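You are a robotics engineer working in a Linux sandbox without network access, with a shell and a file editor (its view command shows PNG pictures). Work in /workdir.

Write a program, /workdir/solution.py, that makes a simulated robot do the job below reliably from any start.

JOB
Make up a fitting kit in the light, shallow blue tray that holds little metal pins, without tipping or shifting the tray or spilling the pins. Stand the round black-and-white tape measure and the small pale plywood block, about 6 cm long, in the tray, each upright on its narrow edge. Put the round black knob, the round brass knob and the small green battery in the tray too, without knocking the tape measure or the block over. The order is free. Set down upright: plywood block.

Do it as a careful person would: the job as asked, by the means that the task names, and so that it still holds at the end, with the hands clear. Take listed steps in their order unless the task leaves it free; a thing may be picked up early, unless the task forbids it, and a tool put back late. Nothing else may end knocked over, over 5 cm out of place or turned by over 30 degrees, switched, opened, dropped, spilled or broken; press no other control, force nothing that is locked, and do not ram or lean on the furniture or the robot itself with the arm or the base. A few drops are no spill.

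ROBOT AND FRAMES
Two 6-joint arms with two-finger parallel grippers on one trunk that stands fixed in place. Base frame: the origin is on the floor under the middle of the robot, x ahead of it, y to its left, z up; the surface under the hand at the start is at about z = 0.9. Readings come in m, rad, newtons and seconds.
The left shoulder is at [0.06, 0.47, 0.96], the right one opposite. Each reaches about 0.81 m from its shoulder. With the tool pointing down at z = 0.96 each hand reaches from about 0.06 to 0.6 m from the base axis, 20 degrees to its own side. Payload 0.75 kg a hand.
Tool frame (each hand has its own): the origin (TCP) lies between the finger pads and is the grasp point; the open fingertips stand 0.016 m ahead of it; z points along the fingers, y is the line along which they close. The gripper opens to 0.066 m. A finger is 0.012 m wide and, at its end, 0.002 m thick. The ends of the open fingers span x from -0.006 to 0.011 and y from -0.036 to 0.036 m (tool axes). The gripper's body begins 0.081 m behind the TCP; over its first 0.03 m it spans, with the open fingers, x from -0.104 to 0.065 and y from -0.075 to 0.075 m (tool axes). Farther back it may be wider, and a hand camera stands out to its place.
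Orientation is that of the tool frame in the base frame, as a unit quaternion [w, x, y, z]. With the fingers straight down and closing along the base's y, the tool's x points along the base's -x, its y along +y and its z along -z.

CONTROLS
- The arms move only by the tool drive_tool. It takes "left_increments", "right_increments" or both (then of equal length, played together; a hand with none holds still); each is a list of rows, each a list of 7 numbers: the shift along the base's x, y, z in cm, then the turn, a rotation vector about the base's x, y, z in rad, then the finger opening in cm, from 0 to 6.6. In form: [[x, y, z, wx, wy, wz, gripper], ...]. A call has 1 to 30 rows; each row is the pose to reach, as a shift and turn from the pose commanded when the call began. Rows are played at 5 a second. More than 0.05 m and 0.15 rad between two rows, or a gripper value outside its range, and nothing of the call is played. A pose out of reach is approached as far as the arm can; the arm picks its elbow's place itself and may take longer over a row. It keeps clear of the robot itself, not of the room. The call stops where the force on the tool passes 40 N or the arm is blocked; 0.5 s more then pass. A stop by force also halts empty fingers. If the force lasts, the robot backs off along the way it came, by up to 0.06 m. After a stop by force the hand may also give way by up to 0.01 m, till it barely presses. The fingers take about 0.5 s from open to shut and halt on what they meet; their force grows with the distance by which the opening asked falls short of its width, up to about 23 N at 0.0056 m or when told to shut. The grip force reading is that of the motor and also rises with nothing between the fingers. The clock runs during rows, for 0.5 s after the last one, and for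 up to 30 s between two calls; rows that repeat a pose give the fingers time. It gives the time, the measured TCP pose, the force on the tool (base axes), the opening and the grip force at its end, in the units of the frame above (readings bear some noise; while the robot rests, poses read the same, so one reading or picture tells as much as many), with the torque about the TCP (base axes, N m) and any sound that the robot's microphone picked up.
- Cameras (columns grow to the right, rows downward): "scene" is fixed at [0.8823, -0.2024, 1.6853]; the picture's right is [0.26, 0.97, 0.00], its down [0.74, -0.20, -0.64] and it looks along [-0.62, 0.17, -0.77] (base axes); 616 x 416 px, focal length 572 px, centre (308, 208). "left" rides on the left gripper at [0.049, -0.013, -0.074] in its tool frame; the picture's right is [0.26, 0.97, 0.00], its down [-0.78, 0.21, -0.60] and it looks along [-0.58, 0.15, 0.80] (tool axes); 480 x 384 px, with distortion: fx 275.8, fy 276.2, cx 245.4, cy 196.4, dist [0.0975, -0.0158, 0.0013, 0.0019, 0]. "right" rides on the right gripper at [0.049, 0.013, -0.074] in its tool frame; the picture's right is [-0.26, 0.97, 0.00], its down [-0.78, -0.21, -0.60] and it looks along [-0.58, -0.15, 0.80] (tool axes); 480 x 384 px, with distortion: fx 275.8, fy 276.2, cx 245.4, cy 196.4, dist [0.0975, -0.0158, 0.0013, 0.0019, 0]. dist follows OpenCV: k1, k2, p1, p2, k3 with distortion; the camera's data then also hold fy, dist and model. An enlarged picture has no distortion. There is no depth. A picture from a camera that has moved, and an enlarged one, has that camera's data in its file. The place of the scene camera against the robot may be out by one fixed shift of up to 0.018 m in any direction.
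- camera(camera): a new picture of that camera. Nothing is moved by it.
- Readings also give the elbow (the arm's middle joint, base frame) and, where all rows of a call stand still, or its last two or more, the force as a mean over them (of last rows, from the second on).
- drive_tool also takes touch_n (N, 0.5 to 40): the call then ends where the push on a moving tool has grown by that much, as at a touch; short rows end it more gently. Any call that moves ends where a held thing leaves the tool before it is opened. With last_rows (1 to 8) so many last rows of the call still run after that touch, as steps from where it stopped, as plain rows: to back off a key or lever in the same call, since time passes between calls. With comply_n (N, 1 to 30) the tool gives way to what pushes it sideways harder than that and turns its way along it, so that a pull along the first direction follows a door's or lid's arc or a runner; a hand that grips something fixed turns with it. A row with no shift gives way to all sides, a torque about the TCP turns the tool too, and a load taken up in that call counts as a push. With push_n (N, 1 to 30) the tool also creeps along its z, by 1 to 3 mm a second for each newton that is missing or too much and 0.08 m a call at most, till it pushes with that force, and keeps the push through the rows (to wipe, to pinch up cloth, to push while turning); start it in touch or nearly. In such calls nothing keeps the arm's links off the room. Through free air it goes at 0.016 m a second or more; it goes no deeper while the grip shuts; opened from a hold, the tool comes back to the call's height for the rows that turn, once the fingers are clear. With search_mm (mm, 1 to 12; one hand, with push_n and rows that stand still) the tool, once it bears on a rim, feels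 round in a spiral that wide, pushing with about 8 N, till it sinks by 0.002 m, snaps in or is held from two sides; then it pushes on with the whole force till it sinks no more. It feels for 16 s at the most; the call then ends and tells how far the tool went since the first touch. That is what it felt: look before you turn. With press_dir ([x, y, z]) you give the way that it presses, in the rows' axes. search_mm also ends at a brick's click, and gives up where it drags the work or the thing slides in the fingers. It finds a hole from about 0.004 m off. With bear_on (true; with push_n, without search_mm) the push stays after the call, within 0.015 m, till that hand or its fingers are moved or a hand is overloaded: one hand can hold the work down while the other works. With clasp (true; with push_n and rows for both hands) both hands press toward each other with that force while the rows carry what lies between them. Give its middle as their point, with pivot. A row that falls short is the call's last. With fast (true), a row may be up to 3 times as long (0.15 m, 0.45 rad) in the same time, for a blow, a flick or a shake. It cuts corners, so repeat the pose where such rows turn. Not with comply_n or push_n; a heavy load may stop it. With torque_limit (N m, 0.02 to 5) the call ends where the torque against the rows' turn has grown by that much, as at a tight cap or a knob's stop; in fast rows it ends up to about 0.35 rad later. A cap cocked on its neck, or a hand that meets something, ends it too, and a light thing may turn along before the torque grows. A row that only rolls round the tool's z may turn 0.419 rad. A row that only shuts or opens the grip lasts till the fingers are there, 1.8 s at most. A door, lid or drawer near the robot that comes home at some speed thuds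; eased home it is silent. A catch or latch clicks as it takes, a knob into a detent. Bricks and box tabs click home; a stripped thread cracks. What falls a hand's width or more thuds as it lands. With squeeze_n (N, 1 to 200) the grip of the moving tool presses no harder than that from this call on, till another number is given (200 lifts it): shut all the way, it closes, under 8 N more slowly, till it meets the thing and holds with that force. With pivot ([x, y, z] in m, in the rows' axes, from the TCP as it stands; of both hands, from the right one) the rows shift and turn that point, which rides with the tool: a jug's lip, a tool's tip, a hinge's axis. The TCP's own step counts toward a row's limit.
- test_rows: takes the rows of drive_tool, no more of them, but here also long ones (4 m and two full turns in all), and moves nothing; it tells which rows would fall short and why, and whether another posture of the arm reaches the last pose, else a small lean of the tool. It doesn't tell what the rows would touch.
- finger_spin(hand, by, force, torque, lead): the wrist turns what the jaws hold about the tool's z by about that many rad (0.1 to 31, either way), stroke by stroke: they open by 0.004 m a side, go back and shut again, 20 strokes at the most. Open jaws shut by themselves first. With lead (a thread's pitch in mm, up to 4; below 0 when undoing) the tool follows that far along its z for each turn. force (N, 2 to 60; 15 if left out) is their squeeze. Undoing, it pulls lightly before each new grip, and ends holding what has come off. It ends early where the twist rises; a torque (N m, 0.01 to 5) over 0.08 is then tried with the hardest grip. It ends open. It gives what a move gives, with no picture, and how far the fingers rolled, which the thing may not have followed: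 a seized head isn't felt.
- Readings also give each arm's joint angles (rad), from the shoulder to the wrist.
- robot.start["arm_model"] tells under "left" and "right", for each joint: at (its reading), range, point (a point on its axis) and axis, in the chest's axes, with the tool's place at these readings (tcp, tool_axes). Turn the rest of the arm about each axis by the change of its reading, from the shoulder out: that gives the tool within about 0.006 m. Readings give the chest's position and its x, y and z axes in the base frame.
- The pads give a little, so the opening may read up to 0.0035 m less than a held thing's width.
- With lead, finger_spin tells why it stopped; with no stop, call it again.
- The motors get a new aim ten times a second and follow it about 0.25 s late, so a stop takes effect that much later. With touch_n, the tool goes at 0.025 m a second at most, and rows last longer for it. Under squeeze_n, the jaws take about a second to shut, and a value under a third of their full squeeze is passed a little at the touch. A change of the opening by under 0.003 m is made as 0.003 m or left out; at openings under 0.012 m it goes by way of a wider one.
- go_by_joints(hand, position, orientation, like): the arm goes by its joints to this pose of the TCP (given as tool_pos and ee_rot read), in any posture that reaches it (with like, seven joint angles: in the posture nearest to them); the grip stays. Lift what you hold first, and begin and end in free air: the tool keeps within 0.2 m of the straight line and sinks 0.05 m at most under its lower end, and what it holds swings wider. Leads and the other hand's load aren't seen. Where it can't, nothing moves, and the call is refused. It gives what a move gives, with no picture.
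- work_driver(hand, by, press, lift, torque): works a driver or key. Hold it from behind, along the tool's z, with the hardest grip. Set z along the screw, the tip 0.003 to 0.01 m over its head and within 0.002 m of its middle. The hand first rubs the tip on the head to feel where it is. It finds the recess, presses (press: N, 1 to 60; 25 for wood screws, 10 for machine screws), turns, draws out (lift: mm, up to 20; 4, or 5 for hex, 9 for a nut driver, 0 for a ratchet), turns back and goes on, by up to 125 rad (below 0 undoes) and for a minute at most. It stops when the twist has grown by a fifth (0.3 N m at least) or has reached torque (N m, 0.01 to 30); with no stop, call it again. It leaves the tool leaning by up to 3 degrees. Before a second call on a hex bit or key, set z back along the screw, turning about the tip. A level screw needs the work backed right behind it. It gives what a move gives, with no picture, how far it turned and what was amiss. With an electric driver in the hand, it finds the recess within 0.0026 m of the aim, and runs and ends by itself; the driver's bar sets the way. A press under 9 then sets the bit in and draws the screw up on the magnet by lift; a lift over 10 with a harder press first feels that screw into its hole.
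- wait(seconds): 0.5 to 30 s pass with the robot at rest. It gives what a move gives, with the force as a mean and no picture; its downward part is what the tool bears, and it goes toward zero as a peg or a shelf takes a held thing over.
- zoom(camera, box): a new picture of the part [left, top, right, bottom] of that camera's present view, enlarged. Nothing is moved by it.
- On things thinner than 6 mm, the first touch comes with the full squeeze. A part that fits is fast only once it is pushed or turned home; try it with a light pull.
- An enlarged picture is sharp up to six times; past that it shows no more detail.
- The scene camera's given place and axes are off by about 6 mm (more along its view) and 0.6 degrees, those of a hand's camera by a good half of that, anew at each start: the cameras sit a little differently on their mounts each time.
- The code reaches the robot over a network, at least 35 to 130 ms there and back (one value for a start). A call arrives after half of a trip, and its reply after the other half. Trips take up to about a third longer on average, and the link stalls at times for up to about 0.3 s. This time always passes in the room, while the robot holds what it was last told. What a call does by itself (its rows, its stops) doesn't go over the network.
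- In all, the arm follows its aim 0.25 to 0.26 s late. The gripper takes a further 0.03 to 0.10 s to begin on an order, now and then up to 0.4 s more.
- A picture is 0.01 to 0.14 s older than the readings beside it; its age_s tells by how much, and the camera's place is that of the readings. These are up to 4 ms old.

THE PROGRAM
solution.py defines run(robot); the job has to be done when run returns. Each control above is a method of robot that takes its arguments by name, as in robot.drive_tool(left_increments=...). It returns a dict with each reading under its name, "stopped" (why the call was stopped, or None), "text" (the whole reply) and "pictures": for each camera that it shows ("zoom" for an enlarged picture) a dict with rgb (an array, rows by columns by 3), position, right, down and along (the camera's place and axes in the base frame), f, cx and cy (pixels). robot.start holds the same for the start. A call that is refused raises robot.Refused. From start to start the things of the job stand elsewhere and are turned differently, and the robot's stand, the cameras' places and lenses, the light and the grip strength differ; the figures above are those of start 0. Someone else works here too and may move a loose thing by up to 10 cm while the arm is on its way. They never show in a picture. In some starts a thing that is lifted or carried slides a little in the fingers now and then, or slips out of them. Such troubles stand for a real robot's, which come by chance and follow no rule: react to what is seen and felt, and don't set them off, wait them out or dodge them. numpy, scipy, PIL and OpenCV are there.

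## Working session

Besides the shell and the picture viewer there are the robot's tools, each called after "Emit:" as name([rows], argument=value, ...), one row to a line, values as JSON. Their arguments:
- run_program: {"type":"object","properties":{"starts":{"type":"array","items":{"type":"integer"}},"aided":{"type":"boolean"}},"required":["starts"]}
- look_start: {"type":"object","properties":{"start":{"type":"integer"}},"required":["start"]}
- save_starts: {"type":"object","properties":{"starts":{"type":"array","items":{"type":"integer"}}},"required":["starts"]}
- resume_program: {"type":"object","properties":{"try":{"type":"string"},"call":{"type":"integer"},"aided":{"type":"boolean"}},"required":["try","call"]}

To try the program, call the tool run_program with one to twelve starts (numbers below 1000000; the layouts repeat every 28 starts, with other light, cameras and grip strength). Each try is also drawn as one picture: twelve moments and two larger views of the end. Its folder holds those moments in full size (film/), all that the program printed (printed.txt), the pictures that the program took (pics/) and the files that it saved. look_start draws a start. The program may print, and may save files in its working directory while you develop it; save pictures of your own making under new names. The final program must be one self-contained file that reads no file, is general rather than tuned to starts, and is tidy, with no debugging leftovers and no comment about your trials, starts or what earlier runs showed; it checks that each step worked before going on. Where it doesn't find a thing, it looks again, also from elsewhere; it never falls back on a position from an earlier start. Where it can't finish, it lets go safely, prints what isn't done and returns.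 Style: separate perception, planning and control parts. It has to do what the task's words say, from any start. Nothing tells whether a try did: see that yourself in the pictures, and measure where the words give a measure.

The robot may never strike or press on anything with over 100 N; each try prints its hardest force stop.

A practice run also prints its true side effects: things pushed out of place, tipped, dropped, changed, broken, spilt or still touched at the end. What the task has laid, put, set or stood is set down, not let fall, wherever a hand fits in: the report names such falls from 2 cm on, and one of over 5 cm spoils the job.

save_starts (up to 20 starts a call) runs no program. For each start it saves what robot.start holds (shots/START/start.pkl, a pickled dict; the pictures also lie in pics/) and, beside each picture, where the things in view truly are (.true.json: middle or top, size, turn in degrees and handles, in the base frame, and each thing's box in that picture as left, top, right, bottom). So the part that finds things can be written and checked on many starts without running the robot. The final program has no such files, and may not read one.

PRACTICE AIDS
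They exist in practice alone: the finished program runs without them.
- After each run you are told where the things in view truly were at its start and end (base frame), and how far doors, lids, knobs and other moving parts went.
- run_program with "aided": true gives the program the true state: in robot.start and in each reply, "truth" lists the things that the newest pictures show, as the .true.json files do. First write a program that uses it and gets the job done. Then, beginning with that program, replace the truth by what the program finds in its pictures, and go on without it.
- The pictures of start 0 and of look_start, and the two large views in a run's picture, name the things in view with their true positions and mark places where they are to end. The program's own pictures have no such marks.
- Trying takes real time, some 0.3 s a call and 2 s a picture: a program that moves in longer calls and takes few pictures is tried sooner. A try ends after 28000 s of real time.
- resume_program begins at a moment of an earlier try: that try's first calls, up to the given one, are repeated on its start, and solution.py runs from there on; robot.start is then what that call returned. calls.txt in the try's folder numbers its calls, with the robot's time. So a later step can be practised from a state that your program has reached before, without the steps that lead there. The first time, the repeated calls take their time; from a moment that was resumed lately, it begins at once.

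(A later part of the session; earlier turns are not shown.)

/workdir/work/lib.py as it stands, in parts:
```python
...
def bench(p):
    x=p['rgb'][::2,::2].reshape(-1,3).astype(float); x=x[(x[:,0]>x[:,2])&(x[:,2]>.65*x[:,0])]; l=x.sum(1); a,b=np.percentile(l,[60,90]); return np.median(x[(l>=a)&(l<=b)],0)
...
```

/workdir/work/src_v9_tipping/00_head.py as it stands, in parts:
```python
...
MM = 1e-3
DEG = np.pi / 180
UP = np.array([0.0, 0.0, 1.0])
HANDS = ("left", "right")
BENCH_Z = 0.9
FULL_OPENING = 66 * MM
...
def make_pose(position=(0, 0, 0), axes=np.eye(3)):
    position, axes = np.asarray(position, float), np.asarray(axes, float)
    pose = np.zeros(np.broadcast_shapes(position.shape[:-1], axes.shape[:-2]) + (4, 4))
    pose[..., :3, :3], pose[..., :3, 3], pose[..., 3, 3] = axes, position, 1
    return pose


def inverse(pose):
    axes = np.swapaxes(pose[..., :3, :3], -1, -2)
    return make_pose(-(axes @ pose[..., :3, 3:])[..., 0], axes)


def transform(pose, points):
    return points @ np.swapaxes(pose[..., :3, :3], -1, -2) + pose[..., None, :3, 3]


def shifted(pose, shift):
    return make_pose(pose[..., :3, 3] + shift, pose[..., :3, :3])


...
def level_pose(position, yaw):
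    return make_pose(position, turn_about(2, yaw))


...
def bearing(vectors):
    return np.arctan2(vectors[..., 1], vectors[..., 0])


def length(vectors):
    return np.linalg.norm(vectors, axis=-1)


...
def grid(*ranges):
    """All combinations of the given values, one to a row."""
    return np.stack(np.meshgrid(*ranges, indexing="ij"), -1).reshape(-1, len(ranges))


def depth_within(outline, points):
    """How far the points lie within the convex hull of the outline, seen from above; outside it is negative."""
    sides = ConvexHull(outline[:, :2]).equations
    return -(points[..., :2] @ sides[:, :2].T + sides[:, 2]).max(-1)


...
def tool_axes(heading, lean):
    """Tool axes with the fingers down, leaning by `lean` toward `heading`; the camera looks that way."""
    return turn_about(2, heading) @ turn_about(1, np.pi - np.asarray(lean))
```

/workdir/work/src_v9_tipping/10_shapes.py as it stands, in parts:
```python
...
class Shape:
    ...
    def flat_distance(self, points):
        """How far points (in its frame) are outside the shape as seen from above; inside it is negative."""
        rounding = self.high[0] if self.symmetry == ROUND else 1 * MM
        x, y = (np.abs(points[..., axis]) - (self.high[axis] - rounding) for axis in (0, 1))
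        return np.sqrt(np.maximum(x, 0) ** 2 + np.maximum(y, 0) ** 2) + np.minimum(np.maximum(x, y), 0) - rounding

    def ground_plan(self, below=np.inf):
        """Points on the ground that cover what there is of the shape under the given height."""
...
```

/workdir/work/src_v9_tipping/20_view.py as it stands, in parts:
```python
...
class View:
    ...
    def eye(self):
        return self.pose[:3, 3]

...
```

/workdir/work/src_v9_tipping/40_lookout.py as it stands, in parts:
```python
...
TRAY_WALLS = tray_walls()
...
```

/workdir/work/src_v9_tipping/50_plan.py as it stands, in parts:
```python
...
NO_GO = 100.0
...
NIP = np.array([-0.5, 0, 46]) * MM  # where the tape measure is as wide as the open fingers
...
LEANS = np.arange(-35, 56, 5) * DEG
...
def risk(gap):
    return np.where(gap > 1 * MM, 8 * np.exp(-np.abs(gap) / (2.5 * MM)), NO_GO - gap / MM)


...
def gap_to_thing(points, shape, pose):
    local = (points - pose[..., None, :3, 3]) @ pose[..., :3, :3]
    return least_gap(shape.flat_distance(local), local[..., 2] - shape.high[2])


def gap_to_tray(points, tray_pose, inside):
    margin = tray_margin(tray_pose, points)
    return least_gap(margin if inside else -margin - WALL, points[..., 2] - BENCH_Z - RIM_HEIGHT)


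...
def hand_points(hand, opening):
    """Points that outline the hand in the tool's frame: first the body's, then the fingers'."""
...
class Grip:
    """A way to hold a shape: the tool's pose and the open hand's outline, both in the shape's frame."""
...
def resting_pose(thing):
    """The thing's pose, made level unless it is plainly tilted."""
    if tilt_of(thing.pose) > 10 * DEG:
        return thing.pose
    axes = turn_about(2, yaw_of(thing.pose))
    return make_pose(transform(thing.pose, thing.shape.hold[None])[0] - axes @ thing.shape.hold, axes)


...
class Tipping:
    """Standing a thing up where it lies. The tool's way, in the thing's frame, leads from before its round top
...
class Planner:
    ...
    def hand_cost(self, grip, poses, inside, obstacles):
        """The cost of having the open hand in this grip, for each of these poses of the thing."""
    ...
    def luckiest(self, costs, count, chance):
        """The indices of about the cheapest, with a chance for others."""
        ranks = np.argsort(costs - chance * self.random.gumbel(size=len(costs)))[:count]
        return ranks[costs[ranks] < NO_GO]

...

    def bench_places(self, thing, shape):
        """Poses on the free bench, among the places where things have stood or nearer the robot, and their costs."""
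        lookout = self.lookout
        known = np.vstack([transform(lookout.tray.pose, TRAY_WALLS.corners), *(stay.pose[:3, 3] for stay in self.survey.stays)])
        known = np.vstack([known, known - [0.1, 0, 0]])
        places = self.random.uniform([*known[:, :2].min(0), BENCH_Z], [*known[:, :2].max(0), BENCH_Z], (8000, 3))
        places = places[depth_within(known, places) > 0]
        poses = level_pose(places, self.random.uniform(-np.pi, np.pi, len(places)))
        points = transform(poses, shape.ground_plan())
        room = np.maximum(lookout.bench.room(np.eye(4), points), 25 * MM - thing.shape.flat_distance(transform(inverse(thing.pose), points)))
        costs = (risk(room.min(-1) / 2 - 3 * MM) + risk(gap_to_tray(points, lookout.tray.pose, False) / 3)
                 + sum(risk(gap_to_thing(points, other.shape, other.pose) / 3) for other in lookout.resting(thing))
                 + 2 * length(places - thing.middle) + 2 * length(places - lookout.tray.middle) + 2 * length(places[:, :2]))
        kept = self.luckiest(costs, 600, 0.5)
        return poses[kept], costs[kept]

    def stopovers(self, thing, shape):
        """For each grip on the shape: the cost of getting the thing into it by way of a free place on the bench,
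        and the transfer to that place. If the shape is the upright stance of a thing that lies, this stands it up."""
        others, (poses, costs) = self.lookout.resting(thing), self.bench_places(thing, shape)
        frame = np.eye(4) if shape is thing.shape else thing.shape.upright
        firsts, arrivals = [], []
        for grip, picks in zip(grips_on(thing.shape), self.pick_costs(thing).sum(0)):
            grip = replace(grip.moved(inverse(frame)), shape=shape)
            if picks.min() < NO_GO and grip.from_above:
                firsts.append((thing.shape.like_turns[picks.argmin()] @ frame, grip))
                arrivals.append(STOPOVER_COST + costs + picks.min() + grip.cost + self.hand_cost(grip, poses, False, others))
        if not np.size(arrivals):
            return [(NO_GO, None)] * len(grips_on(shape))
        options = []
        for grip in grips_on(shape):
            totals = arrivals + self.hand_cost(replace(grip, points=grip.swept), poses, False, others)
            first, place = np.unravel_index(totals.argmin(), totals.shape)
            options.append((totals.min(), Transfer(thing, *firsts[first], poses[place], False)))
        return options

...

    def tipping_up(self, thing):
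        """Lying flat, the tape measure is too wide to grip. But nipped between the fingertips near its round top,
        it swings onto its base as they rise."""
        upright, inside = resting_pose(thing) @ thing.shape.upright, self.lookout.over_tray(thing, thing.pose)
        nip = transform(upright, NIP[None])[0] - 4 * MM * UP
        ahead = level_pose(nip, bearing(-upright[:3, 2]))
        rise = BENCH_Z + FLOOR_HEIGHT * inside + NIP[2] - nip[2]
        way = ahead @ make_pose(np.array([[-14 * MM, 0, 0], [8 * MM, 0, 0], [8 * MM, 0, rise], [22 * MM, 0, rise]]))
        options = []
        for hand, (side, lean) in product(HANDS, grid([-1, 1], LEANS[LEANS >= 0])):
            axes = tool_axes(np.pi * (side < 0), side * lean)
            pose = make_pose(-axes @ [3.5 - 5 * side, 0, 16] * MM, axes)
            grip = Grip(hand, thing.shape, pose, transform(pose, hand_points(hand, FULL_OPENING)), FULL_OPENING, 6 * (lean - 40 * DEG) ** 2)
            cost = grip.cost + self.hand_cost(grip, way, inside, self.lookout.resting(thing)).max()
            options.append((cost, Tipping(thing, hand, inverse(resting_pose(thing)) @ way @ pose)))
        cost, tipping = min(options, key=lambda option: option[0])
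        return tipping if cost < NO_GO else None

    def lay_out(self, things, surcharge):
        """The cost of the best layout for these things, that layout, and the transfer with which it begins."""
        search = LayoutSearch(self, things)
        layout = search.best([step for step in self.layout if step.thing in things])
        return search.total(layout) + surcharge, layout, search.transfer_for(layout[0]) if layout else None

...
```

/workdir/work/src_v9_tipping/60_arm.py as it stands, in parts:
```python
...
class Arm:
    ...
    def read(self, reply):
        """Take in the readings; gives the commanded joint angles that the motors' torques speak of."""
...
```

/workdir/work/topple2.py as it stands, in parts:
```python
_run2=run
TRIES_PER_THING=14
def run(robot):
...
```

```bash
cd /workdir && cat src/40_lookout.py
```

```text
# ======================================================================================
# Perception, part 3: taking pictures and keeping track of the tray, its pins and the things.
# ======================================================================================

WORK_AREA = grid([0.34, 0.6], [0.0, 0.26, -0.26, 0.52, -0.52], [BENCH_Z])  # centres of squares that cover the arms' reach
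WORK_SPAN = 0.13
PLAIN_MATCH, GOOD_MATCH, FAIR_MATCH = 0.9, 0.72, 0.45
LEAST_CREDIT = 0.67
LEVEL_SPREAD = [0.05, 0.05, 0.3 * MM, 0.2 * DEG, 0.2 * DEG, 0.5]
LOOSE_SPREAD = [0.05, 0.05, 4 * MM, 6 * DEG, 6 * DEG, 0.5]
NUDGE_SPREAD = [1.5 * MM, 1.5 * MM, 0.3 * MM, 0.2 * DEG, 0.2 * DEG, 0.8 * DEG]
SET_DOWN_SPREAD = [3 * MM, 3 * MM, 1.5 * MM, 4 * DEG, 4 * DEG, 4 * DEG]
SLID_SPREAD = [3.5 * MM, 0.5 * MM, 4.5 * MM, 0.7 * DEG, 0.4 * DEG, 1 * DEG]  # this and the next in the tool's axes
SWUNG_SPREAD = [4 * MM, 0.5 * MM, 4 * MM, 1 * DEG, 8 * DEG, 1.5 * DEG]
LEAST_DOUBT = np.diag(np.square([0.7 * MM] * 3 + [0.7 * DEG] * 3))
PAD = np.array([2.5, 0, 6]) * MM  # the middle of the finger pads in the tool's frame
TRAY_WALLS = tray_walls()
TRAY_RIM = np.vstack([np.linspace(*wall.corners[[1, -1]], 21) for wall in TRAY_WALLS.parts])
HAND_BODIES = {hand: hand_body(hand) for hand in HANDS}


def bench_colour_of(picture):
    pixels = picture["rgb"][::2, ::2].reshape(-1, 3).astype(float)
    warm = pixels[(pixels[:, 0] > pixels[:, 2]) & (pixels[:, 2] > 0.65 * pixels[:, 0])]
    pixels = warm if len(warm) > 1000 else pixels
    ranked = pixels[np.argsort(pixels.sum(1))]
    return np.median(ranked[int(0.6 * len(ranked)):int(0.9 * len(ranked))], axis=0)


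def best_fit(view, shape, guess, doubt, others):
    """Fit close to the guess and, unless that is plainly right, also more widely and from either side of it."""
    units = np.repeat([1, shape.radius], 3)
    variances, directions = np.linalg.eigh(doubt * np.outer(units, units))
    spreads = np.sqrt(np.maximum(variances, 0))
    best = fit_shape(view, shape, guess, doubt, others, np.clip(2 * spreads[-1], 3 * MM, 5 * MM))
    for k, side in ((5, 0), *((k, side) for k in (5, 4, 3) for side in (1.3, -1.3))):
        if best.least_support > 0.95 or spreads[k] < 2.5 * MM:
            break
        start = twisted(guess, side * spreads[k] * directions[:, k] / units)
        match = fit_shape(view, shape, start, doubt, others, min(2 * spreads[-1], 0.3 * shape.radius))
        match = fit_shape(view, shape, match.pose, doubt, others, 0.07 * shape.radius)
        if match.quality > best.quality + 0.01:
            best = match
    return best


def tray_margin(tray_pose, points):
    """How far the points are inside the tray's walls, seen from above."""
    local = (points - tray_pose[:3, 3]) @ tray_pose[:3, :2]
    return np.minimum(TRAY_HALF[0] - np.abs(local[..., 0]), TRAY_HALF[1] - np.abs(local[..., 1])) - WALL


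class FloorMap:
    """What lies on a level patch of ground, cell by cell, as far as pictures have shown it."""

    def __init__(self, half_size, height, step):
        self.step, self.half_size = step, np.array(half_size)
        ranges = [np.arange(-half, half + step / 2, step) for half in half_size]
        self.cells = grid(*ranges, [height]).reshape(len(ranges[0]), -1, 3)
        self.seen, self.marked = np.zeros((2,) + self.cells.shape[:2])
        self.distances = np.zeros(self.cells.shape[:2])

    def update(self, view, pose, others, find_marks):
        """Add a picture. The newer and the sharper it is, the more it counts."""
        points = transform(pose, self.cells)
        shows = view.shows(points.reshape(-1, 3), others).reshape(self.seen.shape)
        shows = ndimage.binary_erosion(shows, iterations=2, border_value=1)
        marks = find_marks(view.sample(view.project(points)), shows)
        rays = points[shows] - view.eye
        weights = np.minimum(view.focal[0] * self.step * rays[:, 2] ** 2 / length(rays) ** 3, 1) ** 2
        self.seen[shows] = 0.8 * self.seen[shows] + weights
        self.marked[shows] = 0.8 * self.marked[shows] + weights * marks[shows]
        doubtful = ndimage.binary_opening(self.marked > 0.35 * self.seen) | ndimage.binary_erosion(self.seen == 0, iterations=8)
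        self.distances = ndimage.distance_transform_edt(np.pad(~doubtful, 1, constant_values=doubtful.any()))[1:-1, 1:-1] * self.step

    def room(self, pose, points):
        """How far the points are from anything that lies there, or might lie there unseen."""
        local = (points - pose[:3, 3]) @ pose[:3, :2]
        cells = np.clip(np.round((local + self.half_size) / self.step), 0, np.array(self.seen.shape) - 1).astype(int)
        return self.distances[cells[..., 0], cells[..., 1]]


def find_pins(colours, shows):
    """Pins are sharp-edged specks, paler or greyer than the smooth blue floor, and wider than the glints along its walls."""
    red = colours[..., 0][tuple(ndimage.distance_transform_edt(~shows, return_distances=False, return_indices=True))]
    floor = ndimage.grey_opening(ndimage.grey_closing(red, 3), 17)
    edges = ndimage.gaussian_gradient_magnitude(np.log(red + 0.08), 0.8) > 0.09
    specks = (red > 1.5 * floor + 0.1) | (ndimage.binary_closing(edges, iterations=3) & (red > floor))
    return ndimage.binary_dilation(np.pad(specks[9:-9, 9:-9], 9), iterations=9, mask=specks)


def find_clutter(colours, shows):
    """Anything that is not the bench's colour, and the edges of boards that are. Thin stains don't count."""
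    grey = ndimage.grey_closing(colours.mean(-1), 4)
    edges = ndimage.gaussian_gradient_magnitude(np.log(grey + 0.05), 0.8) > 0.05
    return ndimage.binary_dilation(edges & shows) | ~has_colour(colours, "wood") | (grey < 0.6)


class Lookout:
    def __init__(self, robot, survey, arms):
        self.robot, self.survey, self.arms = robot, survey, arms
        self.tray, self.things = Thing("tray", [tray_shape()]), kit_things()
        self.pins = FloorMap(TRAY_HALF - 5 * MM, FLOOR_HEIGHT + 3 * MM, 1 * MM)
        self.bench = None
        self.bench_colours = {camera: bench_colour_of(robot.start["pictures"][camera]) for camera in ("scene", *HANDS)}
        self.finger_support = dict.fromkeys(HANDS, 0.5)
        self.overview = View(robot.start["pictures"]["scene"], self.bench_colours["scene"], survey.scene_pose)

    def resting(self, apart_from=None):
        return [thing for thing in self.things if thing.stay and thing is not apart_from]

    def in_tray(self, thing):
        return bool(thing.stay and tray_margin(self.tray.pose, thing.middle) > 4 * MM
                    and tray_margin(self.tray.pose, transform(thing.pose, thing.shape.corners)).min() > -WALL)

    def occluders(self, thing):
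        walls = [(TRAY_WALLS, self.tray.pose)] if self.tray.stay and thing is not self.tray else []
        loads = [(arm.load.shape, arm.pose @ arm.load_pose) for arm in self.arms.values() if arm.load not in (None, thing)]
        return walls + loads + [(other.shape, other.pose) for other in self.resting(thing)]

    def view_of(self, picture, camera):
        source = (camera, self.arms[camera].joints if camera in HANDS else None)
        fixtures = [(finger_pair(arm.width), arm.pose) for arm in self.arms.values()]
        for hand, arm in self.arms.items():
            if hand != camera:
                fixtures += [(HAND_BODIES[hand], arm.pose), (arm_links(*arm.kinematics.chain(arm.joints)[1][1:4]), np.eye(4))]
        return View(picture, self.bench_colours[camera], self.survey.camera_pose(source), source, fixtures)

    def hand_view(self, hand):
        """A new picture from the hand. Where the open fingers show well, they tell how the camera is mounted."""
        picture = self.robot.camera(camera=hand)["pictures"][hand]
        if self.arms[hand].width > FULL_OPENING - 2 * MM:
            view = View(picture, self.bench_colours[hand], self.survey.mounts[hand])
            doubt = np.diag(np.square([3 * MM] * 3 + [0.15 * DEG] * 3))
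            match = best_fit(view, finger_pair(self.arms[hand].width), np.eye(4), doubt, ())
            if match.support > self.finger_support[hand] + 0.02:
                self.finger_support[hand], self.survey.mounts[hand] = match.support, inverse(match.pose) @ view.pose
        return self.view_of(picture, hand)

    def scene_view(self, centre, span):
        """An enlarged scene picture of what is within `span` of the centre; None if that is out of its sight."""
        self.overview.pose = self.survey.camera_pose(("scene", None))
        pixels, size = self.overview.project(centre + grid([-span, span], [-span, span], [-0.01, 0.06])), self.overview.size
        low, high = np.maximum(pixels.min(0), 0), np.minimum(pixels.max(0), size)
        if (high - low < 10).any():
            return None
        extent = np.round(size * max(((high - low) / size).max(), 1 / 5.5))
        corner = np.clip(np.round((low + high - extent) / 2), 0, size - extent)
        reply = self.robot.zoom(camera="scene", box=[int(edge) for edge in (*corner, *(corner + extent))])
        return self.view_of(reply["pictures"]["zoom"], "scene")

    def close_up(self, shape, pose):
        return self.scene_view(pose[:3, 3], shape.radius + 0.01)

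    def over_tray(self, thing, pose):
        return bool(thing is not self.tray and self.tray.stay and tray_margin(self.tray.pose, pose[:3, 3]) > 0)

    def leans_on_tray(self, thing, match):
        if thing is self.tray or not self.tray.stay or tilt_of(match.pose) < 17 * DEG:
            return False
        rim = transform(inverse(match.pose) @ self.tray.pose, TRAY_RIM)
        return abs(np.maximum(match.shape.low - rim, rim - match.shape.high).max(1).min()) < 6 * MM

    def credit(self, thing, match):
        """How far a match at a new place may be believed. Edges that run only one way are likely something else's,
        and a thing neither hangs in the air nor leans without a support."""
        height = transform(match.pose, match.shape.corners)[:, 2].min() - BENCH_Z
        usual_tilt = 45 if self.leans_on_tray(thing, match) else 12 if self.over_tray(thing, match.pose) else 4.5
        oddness = max(tilt_of(match.pose) / (usual_tilt * DEG), abs(height) / (28 * MM))
        return match.quality - (match.support - match.least_support) / 2 - np.interp(oddness, [1, 2.5], [0, 0.25])

    def settle_on(self, thing, fits, level=False):
        """Begin a new stay of the thing where these (view, match) have it, in the stance from which it is least tilted."""
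        for _, match in fits:
            if thing is self.tray and thing.stay and match.pose[:3, 0] @ thing.pose[:3, 0] < 0:
                match.pose = match.pose @ level_pose((0, 0, 0), np.pi)
        first = fits[0][1]
        uprights = first.shape.like_turns @ first.shape.upright
        frames = [(shape, frame) for shape in thing.stances for frame in uprights @ inverse(shape.upright)]
        thing.shape, frame = min(frames, key=lambda pair: round(tilt_of(first.pose @ pair[1]), 3))
        fits, pose = [(view, match.told_as(thing.shape, frame)) for view, match in fits], first.pose @ frame
        axes = pose[:3, :3] if self.leans_on_tray(thing, fits[0][1]) else turn_about(2, yaw_of(pose))
        ground = BENCH_Z + FLOOR_HEIGHT * self.over_tray(thing, pose)
        expected = make_pose([*pose[:2, 3], ground - min((thing.shape.corners @ axes[2]).min(), 0)], axes)
        thing.stay = self.survey.begin_stay(expected, LEVEL_SPREAD if level or thing is self.tray else LOOSE_SPREAD)
        for view, match in fits:
            self.survey.add(view, thing.stay, match)

    def confirm(self, thing, view, may_have_moved=True):
        """Whether the thing shows about where it should be; None if the picture can't tell.
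        Outlines are hard to make out in the tray, and black ones against anything dark.
        A plain sighting of the unmoved tray counts even where it contradicts earlier ones."""
        others = self.occluders(thing)
        if view is None:
            return None
        view.pose = self.survey.camera_pose(view.source)
        if not view.can_tell(thing.shape, thing.pose, others):
            return None
        doubt = self.survey.doubt(view.source, thing.stay) + LEAST_DOUBT
        match = best_fit(view, thing.shape, thing.pose, 3 * doubt, others)
        if match.quality < GOOD_MATCH:
            return None if match.quality > FAIR_MATCH and (thing.shape.colour == "black" or self.over_tray(thing, thing.pose)) else False
        misfit = twist_between(thing.pose, match.pose)
        overrules = thing is self.tray and not may_have_moved and match.least_support > PLAIN_MATCH
        if overrules or misfit @ np.linalg.solve(doubt + match_doubt(view, match), misfit) < 30:
            self.survey.add(view, thing.stay, match)
        elif self.credit(thing, match) < LEAST_CREDIT:
            return False
        elif may_have_moved:
            self.settle_on(thing, [(view, match)])
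        else:
            return None
        return True

    def examine(self, thing, find, hand_views, doubt):
        """Fit a find anew, in a close-up and in those hand views that can tell. Gives its worth and the (view, match).
        Much on a bench looks like wood from one side, so for wood every view has to agree."""
        others, views = self.occluders(thing), [self.close_up(find.shape, find.pose), *hand_views]
        fits = [(view, best_fit(view, find.shape, find.pose, doubt, others))
                for view in views if view and view.can_tell(find.shape, find.pose, others)]
        good = [(view, match) for view, match in fits if self.credit(thing, match) > LEAST_CREDIT and match.share_in_view > 0.45]
        if not good or (find.shape.colour == "wood" and len(good) < len(fits)):
            return 0.0, []
        discord = length((good[0][1].pose - good[-1][1].pose)[:3] @ [*find.shape.middle, 1])
        return np.mean([self.credit(thing, match) for _, match in fits]) - np.interp(discord, [12 * MM, 30 * MM], [0, 0.5]), good

    def search(self, thing, places, span, level=False):
        """Look for the thing around the centre of each (view, centre); with `level`, only upright on the bench."""
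        places = [(view, centre) for view, centre in places if view]
        for view, _ in places:
            view.pose = self.survey.camera_pose(view.source)
        others, stances = self.occluders(thing), thing.stances[:1] if level else thing.stances
        walls = yaw_of(self.tray.pose) + np.arange(4) * np.pi / 2 if self.tray.stay and not level else []
        finds = [find for view, centre in places for find in search_for_shape(view, stances, centre, span, others, walls)]
        hand_views = [view for view, _ in places if view.source[0] != "scene"]
        best, examined = (FAIR_MATCH, []), []
        for find in sorted(finds, key=lambda find: -self.credit(thing, find)):
            if len(examined) == 6 or self.credit(thing, find) < 0.3 or best[0] > max(0.9, self.credit(thing, find)):
                break
            if not any(find.repeats(other) for other in examined):
                examined.append(find)
                best = max(best, self.examine(thing, find, hand_views, FOUND_DOUBT if level else TUMBLED_DOUBT), key=lambda pair: pair[0])
        if best[1]:
            self.settle_on(thing, best[1], level)
        return bool(best[1])

    def search_bench(self, things, level):
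        """Look for these things all over the work area with the scene camera."""
        places = [(self.scene_view(centre, WORK_SPAN + 0.05), centre) for centre in WORK_AREA] if things else []
        return [thing for thing in things if not self.search(thing, places, WORK_SPAN, level)]

    def track(self, thing, hand_view=None, closely=False):
        """Bring a thing's pose up to date; gives whether it is still where it was, as far as can be told.
        With a hand in the way, a small thing is not searched for, and is reported missing from a place only once.
        With `closely`, unless the hand's view bears it out, every stance is tried anew: from one side, some look alike."""
        shape, stay = thing.shape, thing.stay
        scene_view, centre = self.close_up(shape, stay.pose), np.append(stay.pose[:2, 3], BENCH_Z)
        verdicts = [self.confirm(thing, scene_view)]
        verdicts.append(self.confirm(thing, hand_view, may_have_moved=not verdicts[0]))
        if thing is self.tray:
            for view, verdict in zip((scene_view, hand_view), verdicts):
                if verdict:
                    self.pins.update(view, thing.pose, self.occluders(None), find_pins)
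        if closely and not verdicts[1]:
            verdicts.append(self.search(thing, [(scene_view, centre), (hand_view, centre)], 20 * MM) or None)
        if False in verdicts and True not in verdicts:
            stay.confirmed, stay.misses = False, stay.misses + 1
            if hand_view is None or thing is self.tray:
                self.search(thing, [(self.scene_view(centre, WORK_SPAN + shape.radius), centre), (hand_view, centre)], WORK_SPAN)
            if thing.stay is stay:
                return stay.misses > 1
        change = twist_between(stay.pose, thing.pose) * np.repeat([1, 0 if shape.symmetry == ROUND else shape.radius], 3)
        return thing.shape is shape and length(change) < 5 * MM

    def track_all(self, hand=None):
        """Track the tray and every resting thing; gives those that are no longer where they were."""
        hand_view = self.hand_view(hand) if hand else None
        return [thing for thing in (self.tray, *self.resting()) if not self.track(thing, hand_view)]

    def fit_load(self, arm, views, spread):
        """How well the views bear out that the load has moved in the fingers by about this spread; and its pose if so."""
        shape, pose, supports = arm.load.shape, arm.pose @ arm.load_pose, []
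        to_load = lever(pose[:3, 3] - transform(arm.pose, PAD[None])[0]) @ np.kron(np.eye(2), arm.pose[:3, :3])
        doubt = to_load @ np.diag(np.square(spread)) @ to_load.T
        for view in views:
            match = best_fit(view, shape, pose, doubt + LEAST_DOUBT, self.occluders(arm.load))
            supports.append(match.support if match.share_in_view > 0.2 else 0.0)
            if supports[-1] > GOOD_MATCH:
                gain = doubt @ np.linalg.inv(doubt + match_doubt(view, match) + LEAST_DOUBT * (view.source[0] == "scene"))
                pose, doubt = twisted(pose, gain @ twist_between(pose, match.pose)), doubt - gain @ doubt
        return np.mean(supports), pose

    def track_load(self, arm):
        """See how the thing sits in the fingers now. It may have slid; a swing has to show plainly to be believed."""
        views = [view for view in (self.close_up(arm.load.shape, arm.pose @ arm.load_pose), self.hand_view(arm.hand)) if view]
        (slid_support, slid), (swung_support, swung) = (self.fit_load(arm, views, spread) for spread in (SLID_SPREAD, SWUNG_SPREAD))
        arm.load_pose = inverse(arm.pose) @ (swung if swung_support > slid_support + 0.08 else slid)

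    def expect(self, thing, pose):
        """Note that the thing has been let go at this pose, and that the tray may have felt it."""
        thing.stay = self.survey.begin_stay(pose, SET_DOWN_SPREAD)
        tray_pose = level_pose([*self.tray.pose[:2, 3], BENCH_Z], yaw_of(self.tray.pose))
        self.tray.stay = self.survey.begin_stay(tray_pose, NUDGE_SPREAD)

    def map_bench(self):
        """See anew what lies on the bench."""
        self.bench = FloorMap(np.abs(WORK_AREA[:, :2]).max(0), BENCH_Z, 2.5 * MM)
        for centre in WORK_AREA[:3]:
            view = self.scene_view(centre + [0.05, 0, 0], WORK_SPAN + 0.05)
            if view:
                self.bench.update(view, np.eye(4), self.occluders(None), find_clutter)
```

```bash
cd /workdir && cat src/10_shapes.py; cat work/r10.py
```

```text
# ======================================================================================
# Shapes. Each has its origin in the middle of its foot and its longest side along x.
# ======================================================================================

ROUND = 24
WALL = 3.5 * MM
RIM_HEIGHT = 35 * MM
FLOOR_HEIGHT = 3.2 * MM
PIN_HEIGHT = 5 * MM
TRAY_HALF = np.array([100, 65]) * MM


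class Part:
    """A convex piece of a shape, of one colour."""

    def __init__(self, corners_mm, colour, creases_mm=None):
        self.corners = np.asarray(corners_mm, float) * MM
        self.planes = np.unique(ConvexHull(self.corners).equations.round(6), axis=0)
        self.colour = colour
        self.creases = None if creases_mm is None else np.asarray(creases_mm, float) * MM

    def moved(self, pose):
        creases = None if self.creases is None else transform(pose, self.creases) / MM
        return Part(transform(pose, self.corners) / MM, self.colour, creases)

    def entry(self, eye, points, grow=0.0):
        """Where the rays from the eye enter the part: 1 is at their points, infinity a miss."""
        height = self.planes[:, :3] @ eye + self.planes[:, 3] - grow
        slope = (points - eye) @ self.planes[:, :3].T
        crossing = -height / np.where(np.abs(slope) < 1e-12, 1e-12, slope)
        enter = np.where(slope <= -1e-12, crossing, 0).max(1)
        leave = np.where(slope > -1e-12, crossing, np.inf).min(1)
        return np.where(enter < leave, enter, np.inf)

    def edges(self, eye):
        """Start and end of the edges to look for: the creases, or else the silhouette, clockwise."""
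        if self.creases is not None:
            return self.creases[:, 0], self.creases[:, 1]
        ahead = -self.planes[np.argmax(self.planes[:, :3] @ eye + self.planes[:, 3]), :3]
        right = np.cross(ahead, np.eye(3)[np.argmin(np.abs(ahead))])
        seen = (self.corners - eye) @ np.array([right, np.cross(ahead, right), ahead]).T
        flat = (seen[:, :2] / np.maximum(seen[:, 2:], 1e-4)).astype(np.float32)
        ring = self.corners[cv2.convexHull(flat, returnPoints=False)[:, 0]]
        return ring, np.roll(ring, -1, axis=0)


class Shape:
    """A rigid thing made of convex parts, in one of the stances in which it can rest."""

    def __init__(self, parts, hold_mm=(0, 0, 0), symmetry=2, upright=np.eye(4)):
        self.parts = parts
        self.colour = parts[0].colour
        self.hold = np.array(hold_mm) * MM  # where the pads belong
        self.symmetry = symmetry  # at how many turns about the vertical it looks the same
        self.like_turns = level_pose((0, 0, 0), np.arange(symmetry) * 2 * np.pi / symmetry)
        self.upright = upright  # the frame of its upright stance within this one
        self.corners = np.vstack([part.corners for part in parts])
        self.low, self.high = self.corners.min(0), self.corners.max(0)
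        self.middle = (self.low + self.high) / 2
        self.radius = length(self.corners - self.middle).max()

    def tipped(self, axis, degrees, symmetry):
        axes = turn_about(axis, degrees * DEG)
        corners = self.corners @ axes.T
        pose = make_pose(-corners.min(0) - np.ptp(corners, axis=0) * [0.5, 0.5, 0], axes)
        return Shape([part.moved(pose) for part in self.parts], transform(pose, self.hold[None])[0] / MM, symmetry, pose)

    def flat_distance(self, points):
        """How far points (in its frame) are outside the shape as seen from above; inside it is negative."""
        rounding = self.high[0] if self.symmetry == ROUND else 1 * MM
        x, y = (np.abs(points[..., axis]) - (self.high[axis] - rounding) for axis in (0, 1))
        return np.sqrt(np.maximum(x, 0) ** 2 + np.maximum(y, 0) ** 2) + np.minimum(np.maximum(x, y), 0) - rounding

    def ground_plan(self, below=np.inf):
        """Points on the ground that cover what there is of the shape under the given height."""
        corners = self.corners[self.corners[:, 2] < below]
        low, high = corners.min(0), corners.max(0)
        points = grid(*(np.linspace(low[axis], high[axis], 2 + int((high - low)[axis] / (9 * MM))) for axis in (0, 1)), [0.0])
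        if self.symmetry == ROUND:
            points *= np.abs(points).max(1, keepdims=True) / np.maximum(length(points)[:, None], 1e-9)
        return points

    def entry(self, eye, points, grow=0.0):
        result = np.full(len(points), np.inf)
        rays = (points - eye) / length(points - eye)[:, None]
        near = length(np.cross(rays, self.middle - eye)) < self.radius + 2 * abs(grow)
        if near.any():
            result[near] = np.min([part.entry(eye, points[near], grow) for part in self.parts], axis=0)
        return result

    def patches(self, eye):
        """Points within the main part that no part of another colour hides from the eye."""
        main = self.parts[0]
        middle = main.corners.mean(0)
        points = np.vstack([middle + (main.corners - middle) * scale for scale in (0.5, 0.7, 0.88)])
        for part in self.parts[1:]:
            if part.colour != main.colour:
                points = points[part.entry(eye, points) > 1]
        return points

    def outline(self, eye, spacing):
        """Points, tangents and colours along the edges that show from the eye (in the shape's frame)."""
        pieces = []
        for part in self.parts:
            if part.colour is None:
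                continue
            starts, ends = part.edges(eye)
            lengths = length(ends - starts)
            marks = np.concatenate([[0], np.cumsum(lengths)])
            along = np.arange(spacing / 2, marks[-1], spacing)
            edge = np.searchsorted(marks, along) - 1
            tangents = (ends - starts)[edge] / lengths[edge, None]
            points = starts[edge] + tangents * (along - marks[edge])[:, None]
            shows = part.entry(eye, points, -0.05 * MM) > 0.999
            for other in self.parts:
                if other is not part:
                    entry = other.entry(eye, points, -0.2 * MM)
                    shows &= np.isinf(entry) if other.colour in (part.colour, None) else entry > 1
                    if part.colour == "white" and other.colour == "black":
                        shows &= np.isfinite(entry)
            pieces.append((points[shows], tangents[shows], np.full(shows.sum(), part.colour)))
        return [np.concatenate(column) for column in zip(*pieces)]


def rounded_rectangle(half_x, half_y, radius, z, steps=4):
    angles = (np.arange(4)[:, None] + np.linspace(0, 1, steps)).ravel() * np.pi / 2
    quadrants = np.repeat([[1, 1], [-1, 1], [-1, -1], [1, -1]], steps, axis=0)
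    flat = quadrants * [half_x - radius, half_y - radius] + radius * np.c_[np.cos(angles), np.sin(angles)]
    return np.c_[flat, np.full(len(flat), z)]


def lathed(profile, steps=24):
    angles = np.arange(steps) * 2 * np.pi / steps
    return np.vstack([np.c_[r * np.cos(angles), r * np.sin(angles), np.full(steps, z)] for r, z in profile])


def bevelled_box(half_x, half_y, radius, profile):
    return np.vstack([rounded_rectangle(half_x - inset, half_y - inset, radius - inset / 2, z) for inset, z in profile])


def tray_shape():
    return Shape([Part(bevelled_box(100.2, 65.2, 11.3, [(1.7, 0.1), (0.1, 3.1), (0, 33.1), (1.4, 34.2)]), "blue")])


def tray_walls():
    x, y = TRAY_HALF / MM
    return Shape([Part(grid(xs, ys, [0, RIM_HEIGHT / MM]), "blue") for side in (-1, 1)
                  for xs, ys in (([-x, x], side * np.array([y - 3, y])), (side * np.array([x - 3, x]), [-y, y]))])


def block_shape():
    corners = grid([-30, 30], [-9, 9], [0, 50])
    creases = [(a, b) for a in corners for b in corners if (a != b).sum() == 1 and (a <= b).all()]
    return Shape([Part(corners, "wood", creases)], (0, 0, 36))


def battery_shape():
    return Shape([Part(bevelled_box(24, 13, 2.8, [(1.4, 0.2), (0, 1.9), (0, 14.9), (1.4, 16.6)]), "green")], (0, 0, 8.4))


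def knob_shape(colour):
    return Shape([Part(lathed([(6, 16), (15.9, 22.3), (16, 28.8), (10, 31), (2, 32)]), colour),
                  Part(lathed([(8, 0), (8, 0.6), (5.5, 7)], 12), colour),
                  Part(lathed([(5.5, 6.5), (5.8, 17)], 12), colour)], (0, 0, 25.5), ROUND)


def tape_shape():
    arc = np.linspace(0, 180, 15) * DEG
    case = [[x, side * y, z] for inset, y in ((0, 13.2), (1.4, 15.7)) for side in (-1, 1)
            for x, z in [*zip((35.3 - inset) * np.cos(arc) - 0.7, 32.8 + (35.4 - inset) * np.sin(arc)),
                         (35.6 - inset, 2 + inset), (33.6 - inset, inset), (inset - 36, 3.7 + inset), (inset - 32.3, inset)]]
    discs = [lathed([(26.8, side * 12), (26.8, side * 18.5), (26, side * 19.2)])[:, [0, 2, 1]] + [-2, 0, 35.6] for side in (-1, 1)]
    button = lathed([(9.5, -3), (9, 2.5), (5, 5)], 10) @ turn_about(1, 36 * DEG).T + [20.5, 0, 61.5]
    hook = grid([33, 37], [-9, 9], [0, 8])
    return Shape([Part(case, "black"), *(Part(disc, "white") for disc in discs), Part(button, None), Part(hook, None)], (-1, 0, 44), 1)


def finger_pair(opening):
    """Both fingers, in the tool's frame."""
    blade = np.array([[x, y, 16.25] for x in (-1.5, 8.4) for y in (0, 1.8)] + [[x, y, -45] for x in (-23.1, 20.85) for y in (6, 28.3)])
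    knuckle = np.array([[x, y, z] for y in (-3, 24) for x, z in ((17, -21), (28, -30), (32, -45), (30, -80), (-17, -80), (-13, -45))])
    return Shape([Part((corners + [0, opening / 2 / MM, 0]) * [1, side, 1], colour)
                  for side in (-1, 1) for corners, colour in ((blade, "black"), (knuckle, None))])


def hand_body(hand):
    """The finger rail, the wrist, the hand camera and the housing opposite it, in the tool's frame."""
    camera_y = -14 if hand == "left" else 14
    boxes = [([-35, 35], [-75, 75], [-111, -81]), ([-35, 35], [-35, 35], [-230, -81]),
             ([36, 67], [camera_y - 16, camera_y + 16], [-111, -70]), ([-104, -35], [-25, 25], [-135, -86])]
    return Shape([Part(grid(*box), "black") for box in boxes])


def arm_links(shoulder, elbow, wrist):
    """A generous hull of the upper arm and of the forearm, in the base frame."""
    cube = grid(*[[-32, 32]] * 3)
    return Shape([Part(np.vstack([start / MM + cube, end / MM + cube]), "black") for start, end in ((shoulder, elbow), (elbow, wrist))])


@dataclass(eq=False)
class Thing:
    """Something to be found: its stances, the upright one first, and in which of them it stays where."""
    name: str
    stances: list
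    mass: float = 0.0
    must_stand: bool = False
    shape: Shape = None
    stay: "Stay" = None

    @property
    def pose(self):
        return self.stay.pose

    @property
    def middle(self):
        return transform(self.pose, self.shape.middle[None])[0]

    @property
    def stands(self):
        """Whether it is upright, and rests neither on a pin at one side nor on another thing."""
        return self.shape is self.stances[0] and abs(self.pose[2, 1]) < np.sin(7 * DEG) and tilt_of(self.pose) < 15 * DEG


def kit_things():
    tape, block, battery = tape_shape(), block_shape(), battery_shape()
    knobs = [(colour, knob_shape(colour), mass) for colour, mass in (("brass", 0.06), ("black", 0.03))]
    return [Thing("tape measure", [tape, tape.tipped(0, 90, 1), tape.tipped(0, -90, 1), tape.tipped(1, -90, 1)], 0.18, must_stand=True),
            Thing("plywood block", [block, block.tipped(0, 90, 2), block.tipped(1, 90, 2)], 0.03, must_stand=True),
            Thing("battery", [battery, battery.tipped(0, 90, 2), battery.tipped(1, 90, 2)], 0.045),
            *(Thing(f"{colour} knob", [knob, knob.tipped(1, 70.5, 1), knob.tipped(1, 180, ROUND)], mass) for colour, knob, mass in knobs)]
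from replay import *
from PIL import Image
sh=kit_things()[0].stances
for run in sys.argv[2:]:
    L=loadq('../runs/'+run); n=-1; on=False; c=0
    for name,k,o in L:
        n+=name!='note'
        for t in o.get('truth',[]):
            if t['name']=='tape measure': T=t
        if name=='note' and k['tag']=='track': E=k['est'].get('tape measure')
        if name=='note' and k['tag']=='search' and k['name']=='tape measure': E=k['est']
        if name=='drive_tool' and k.get('squeeze_n',200)<100:
            c+=1; on=c<=int(sys.argv[1]); h=[q for q in k if 'incre' in q][0].split('_')[0]
            if on: print('\n',run,n,'stance',E[0],'est',E[1][:3,3]*1000,round(yaw_of(E[1])/DEG),'tilt',round(tilt_of(E[1])/DEG),'true',T['centre'],T['yaw']); U=level_pose([*T['centre'][:2],.9],T['yaw']*DEG)@sh[E[0]].upright
        if name=='drive_tool' and k.get('squeeze_n')==200: on=False
        if name=='drive_tool': last=o
        if on and name=='note' and k['tag']=='confirm': print(k['cam'],k['ok'],end=' ')
        if on and name=='note' and k['tag']=='move':
            P=k['pose']; tip=transform(P,np.array([[-1.5 if P[2,0]<0 else 8.5,0,16]])*MM); q=transform(inverse(U),tip)[0]*1000
            print('(%.0f %.0f h%.0f w%.1f)'%(q[0],q[2],tip[0,2]*1000-900,last[h+'_width']*1000),end=' ')
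        if on and name=='note' and k['tag']=='open' and k['to']==0: print('shut w%.1f f%.0f'%(k['width']*1000,last[h+'_gripper_force']),end=' ')
```

```bash
cd /workdir && python - <<'E'
p='src/50_plan.py'; s=open(p).read()
a=s.index('    def bench_places(self'); b=s.index('    def stopovers(self')
s=s[:a]+'''    def bench_cost(self, thing, shape, poses):
        """The cost of the thing's resting in this shape at these poses on the bench."""
        lookout, points = self.lookout, transform(poses, shape.ground_plan())
        room = np.maximum(lookout.bench.room(np.eye(4), points), 25 * MM - thing.shape.flat_distance(transform(inverse(thing.pose), points)))
        return (risk(room.min(-1) / 2 - 3 * MM) + risk(gap_to_tray(points, lookout.tray.pose, False) / 3)
                + sum(risk(gap_to_thing(points, other.shape, other.pose) / 3) for other in lookout.resting(thing)))

    def bench_places(self, thing, shape):
        """Poses on the free bench, among the places where things have stood or nearer the robot, and their costs."""
        tray = self.lookout.tray
        known = np.vstack([transform(tray.pose, TRAY_WALLS.corners), *(stay.pose[:3, 3] for stay in self.survey.stays)])
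        known = np.vstack([known, known - [0.1, 0, 0]])
        places = self.random.uniform([*known[:, :2].min(0), BENCH_Z], [*known[:, :2].max(0), BENCH_Z], (8000, 3))
        places = places[depth_within(known, places) > 0]
        poses = level_pose(places, self.random.uniform(-np.pi, np.pi, len(places)))
        remoteness = length(places - thing.middle) + length(places - tray.middle) + length(places[:, :2])
        costs = self.bench_cost(thing, shape, poses) + 2 * remoteness
        kept = self.luckiest(costs, 600, 0.5)
        return poses[kept], costs[kept]

'''+s[b:]
a=s.index('    def tipping_up(self'); b=s.index('    def lay_out(self')
s=s[:a]+'''    def tipping_up(self, thing):
        """Lying flat, the tape measure is too wide to grip. But nipped between the fingertips near its round top,
        it swings onto its base as they rise. It needs free bench to slide on."""
        resting = resting_pose(thing)
        upright = resting @ thing.shape.upright
        nip = level_pose(transform(upright, NIP[None])[0] - 4 * MM * UP, bearing(-upright[:3, 2]))
        rise = (BENCH_Z + NIP[2] - nip[2, 3]) / MM
        way = nip @ make_pose(np.array([[-14, 0, 0], [8, 0, 0], [8, 0, rise + 14], [20, 0, rise + 4]]) * MM)
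        options = []
        for hand, (side, lean) in product(HANDS, grid([-1, 1], LEANS[LEANS >= 0])):
            axes = tool_axes(np.pi * (side < 0), side * lean)
            pose = make_pose(-axes @ [3.5 - 5 * side, 0, 16] * MM, axes)
            grip = Grip(hand, thing.shape, pose, transform(pose, hand_points(hand, FULL_OPENING)), FULL_OPENING, 6 * (lean - 40 * DEG) ** 2)
            cost = grip.cost + self.hand_cost(grip, way, False, self.lookout.resting(thing)).max()
            options.append((cost, Tipping(thing, hand, inverse(resting) @ way @ pose)))
        cost, tipping = min(options, key=lambda option: option[0])
        return tipping if cost + self.bench_cost(thing, thing.shape, shifted(resting, 15 * MM * nip[:3, 0])) < NO_GO else None

'''+s[b:]
open(p,'w').write(s)
E
sed -i 's/^TRIES_PER_THING=14/TRIES_PER_THING=10/' work/topple2.py; ./build.sh work/topple2.py
```

```text
2122 solution.py
```

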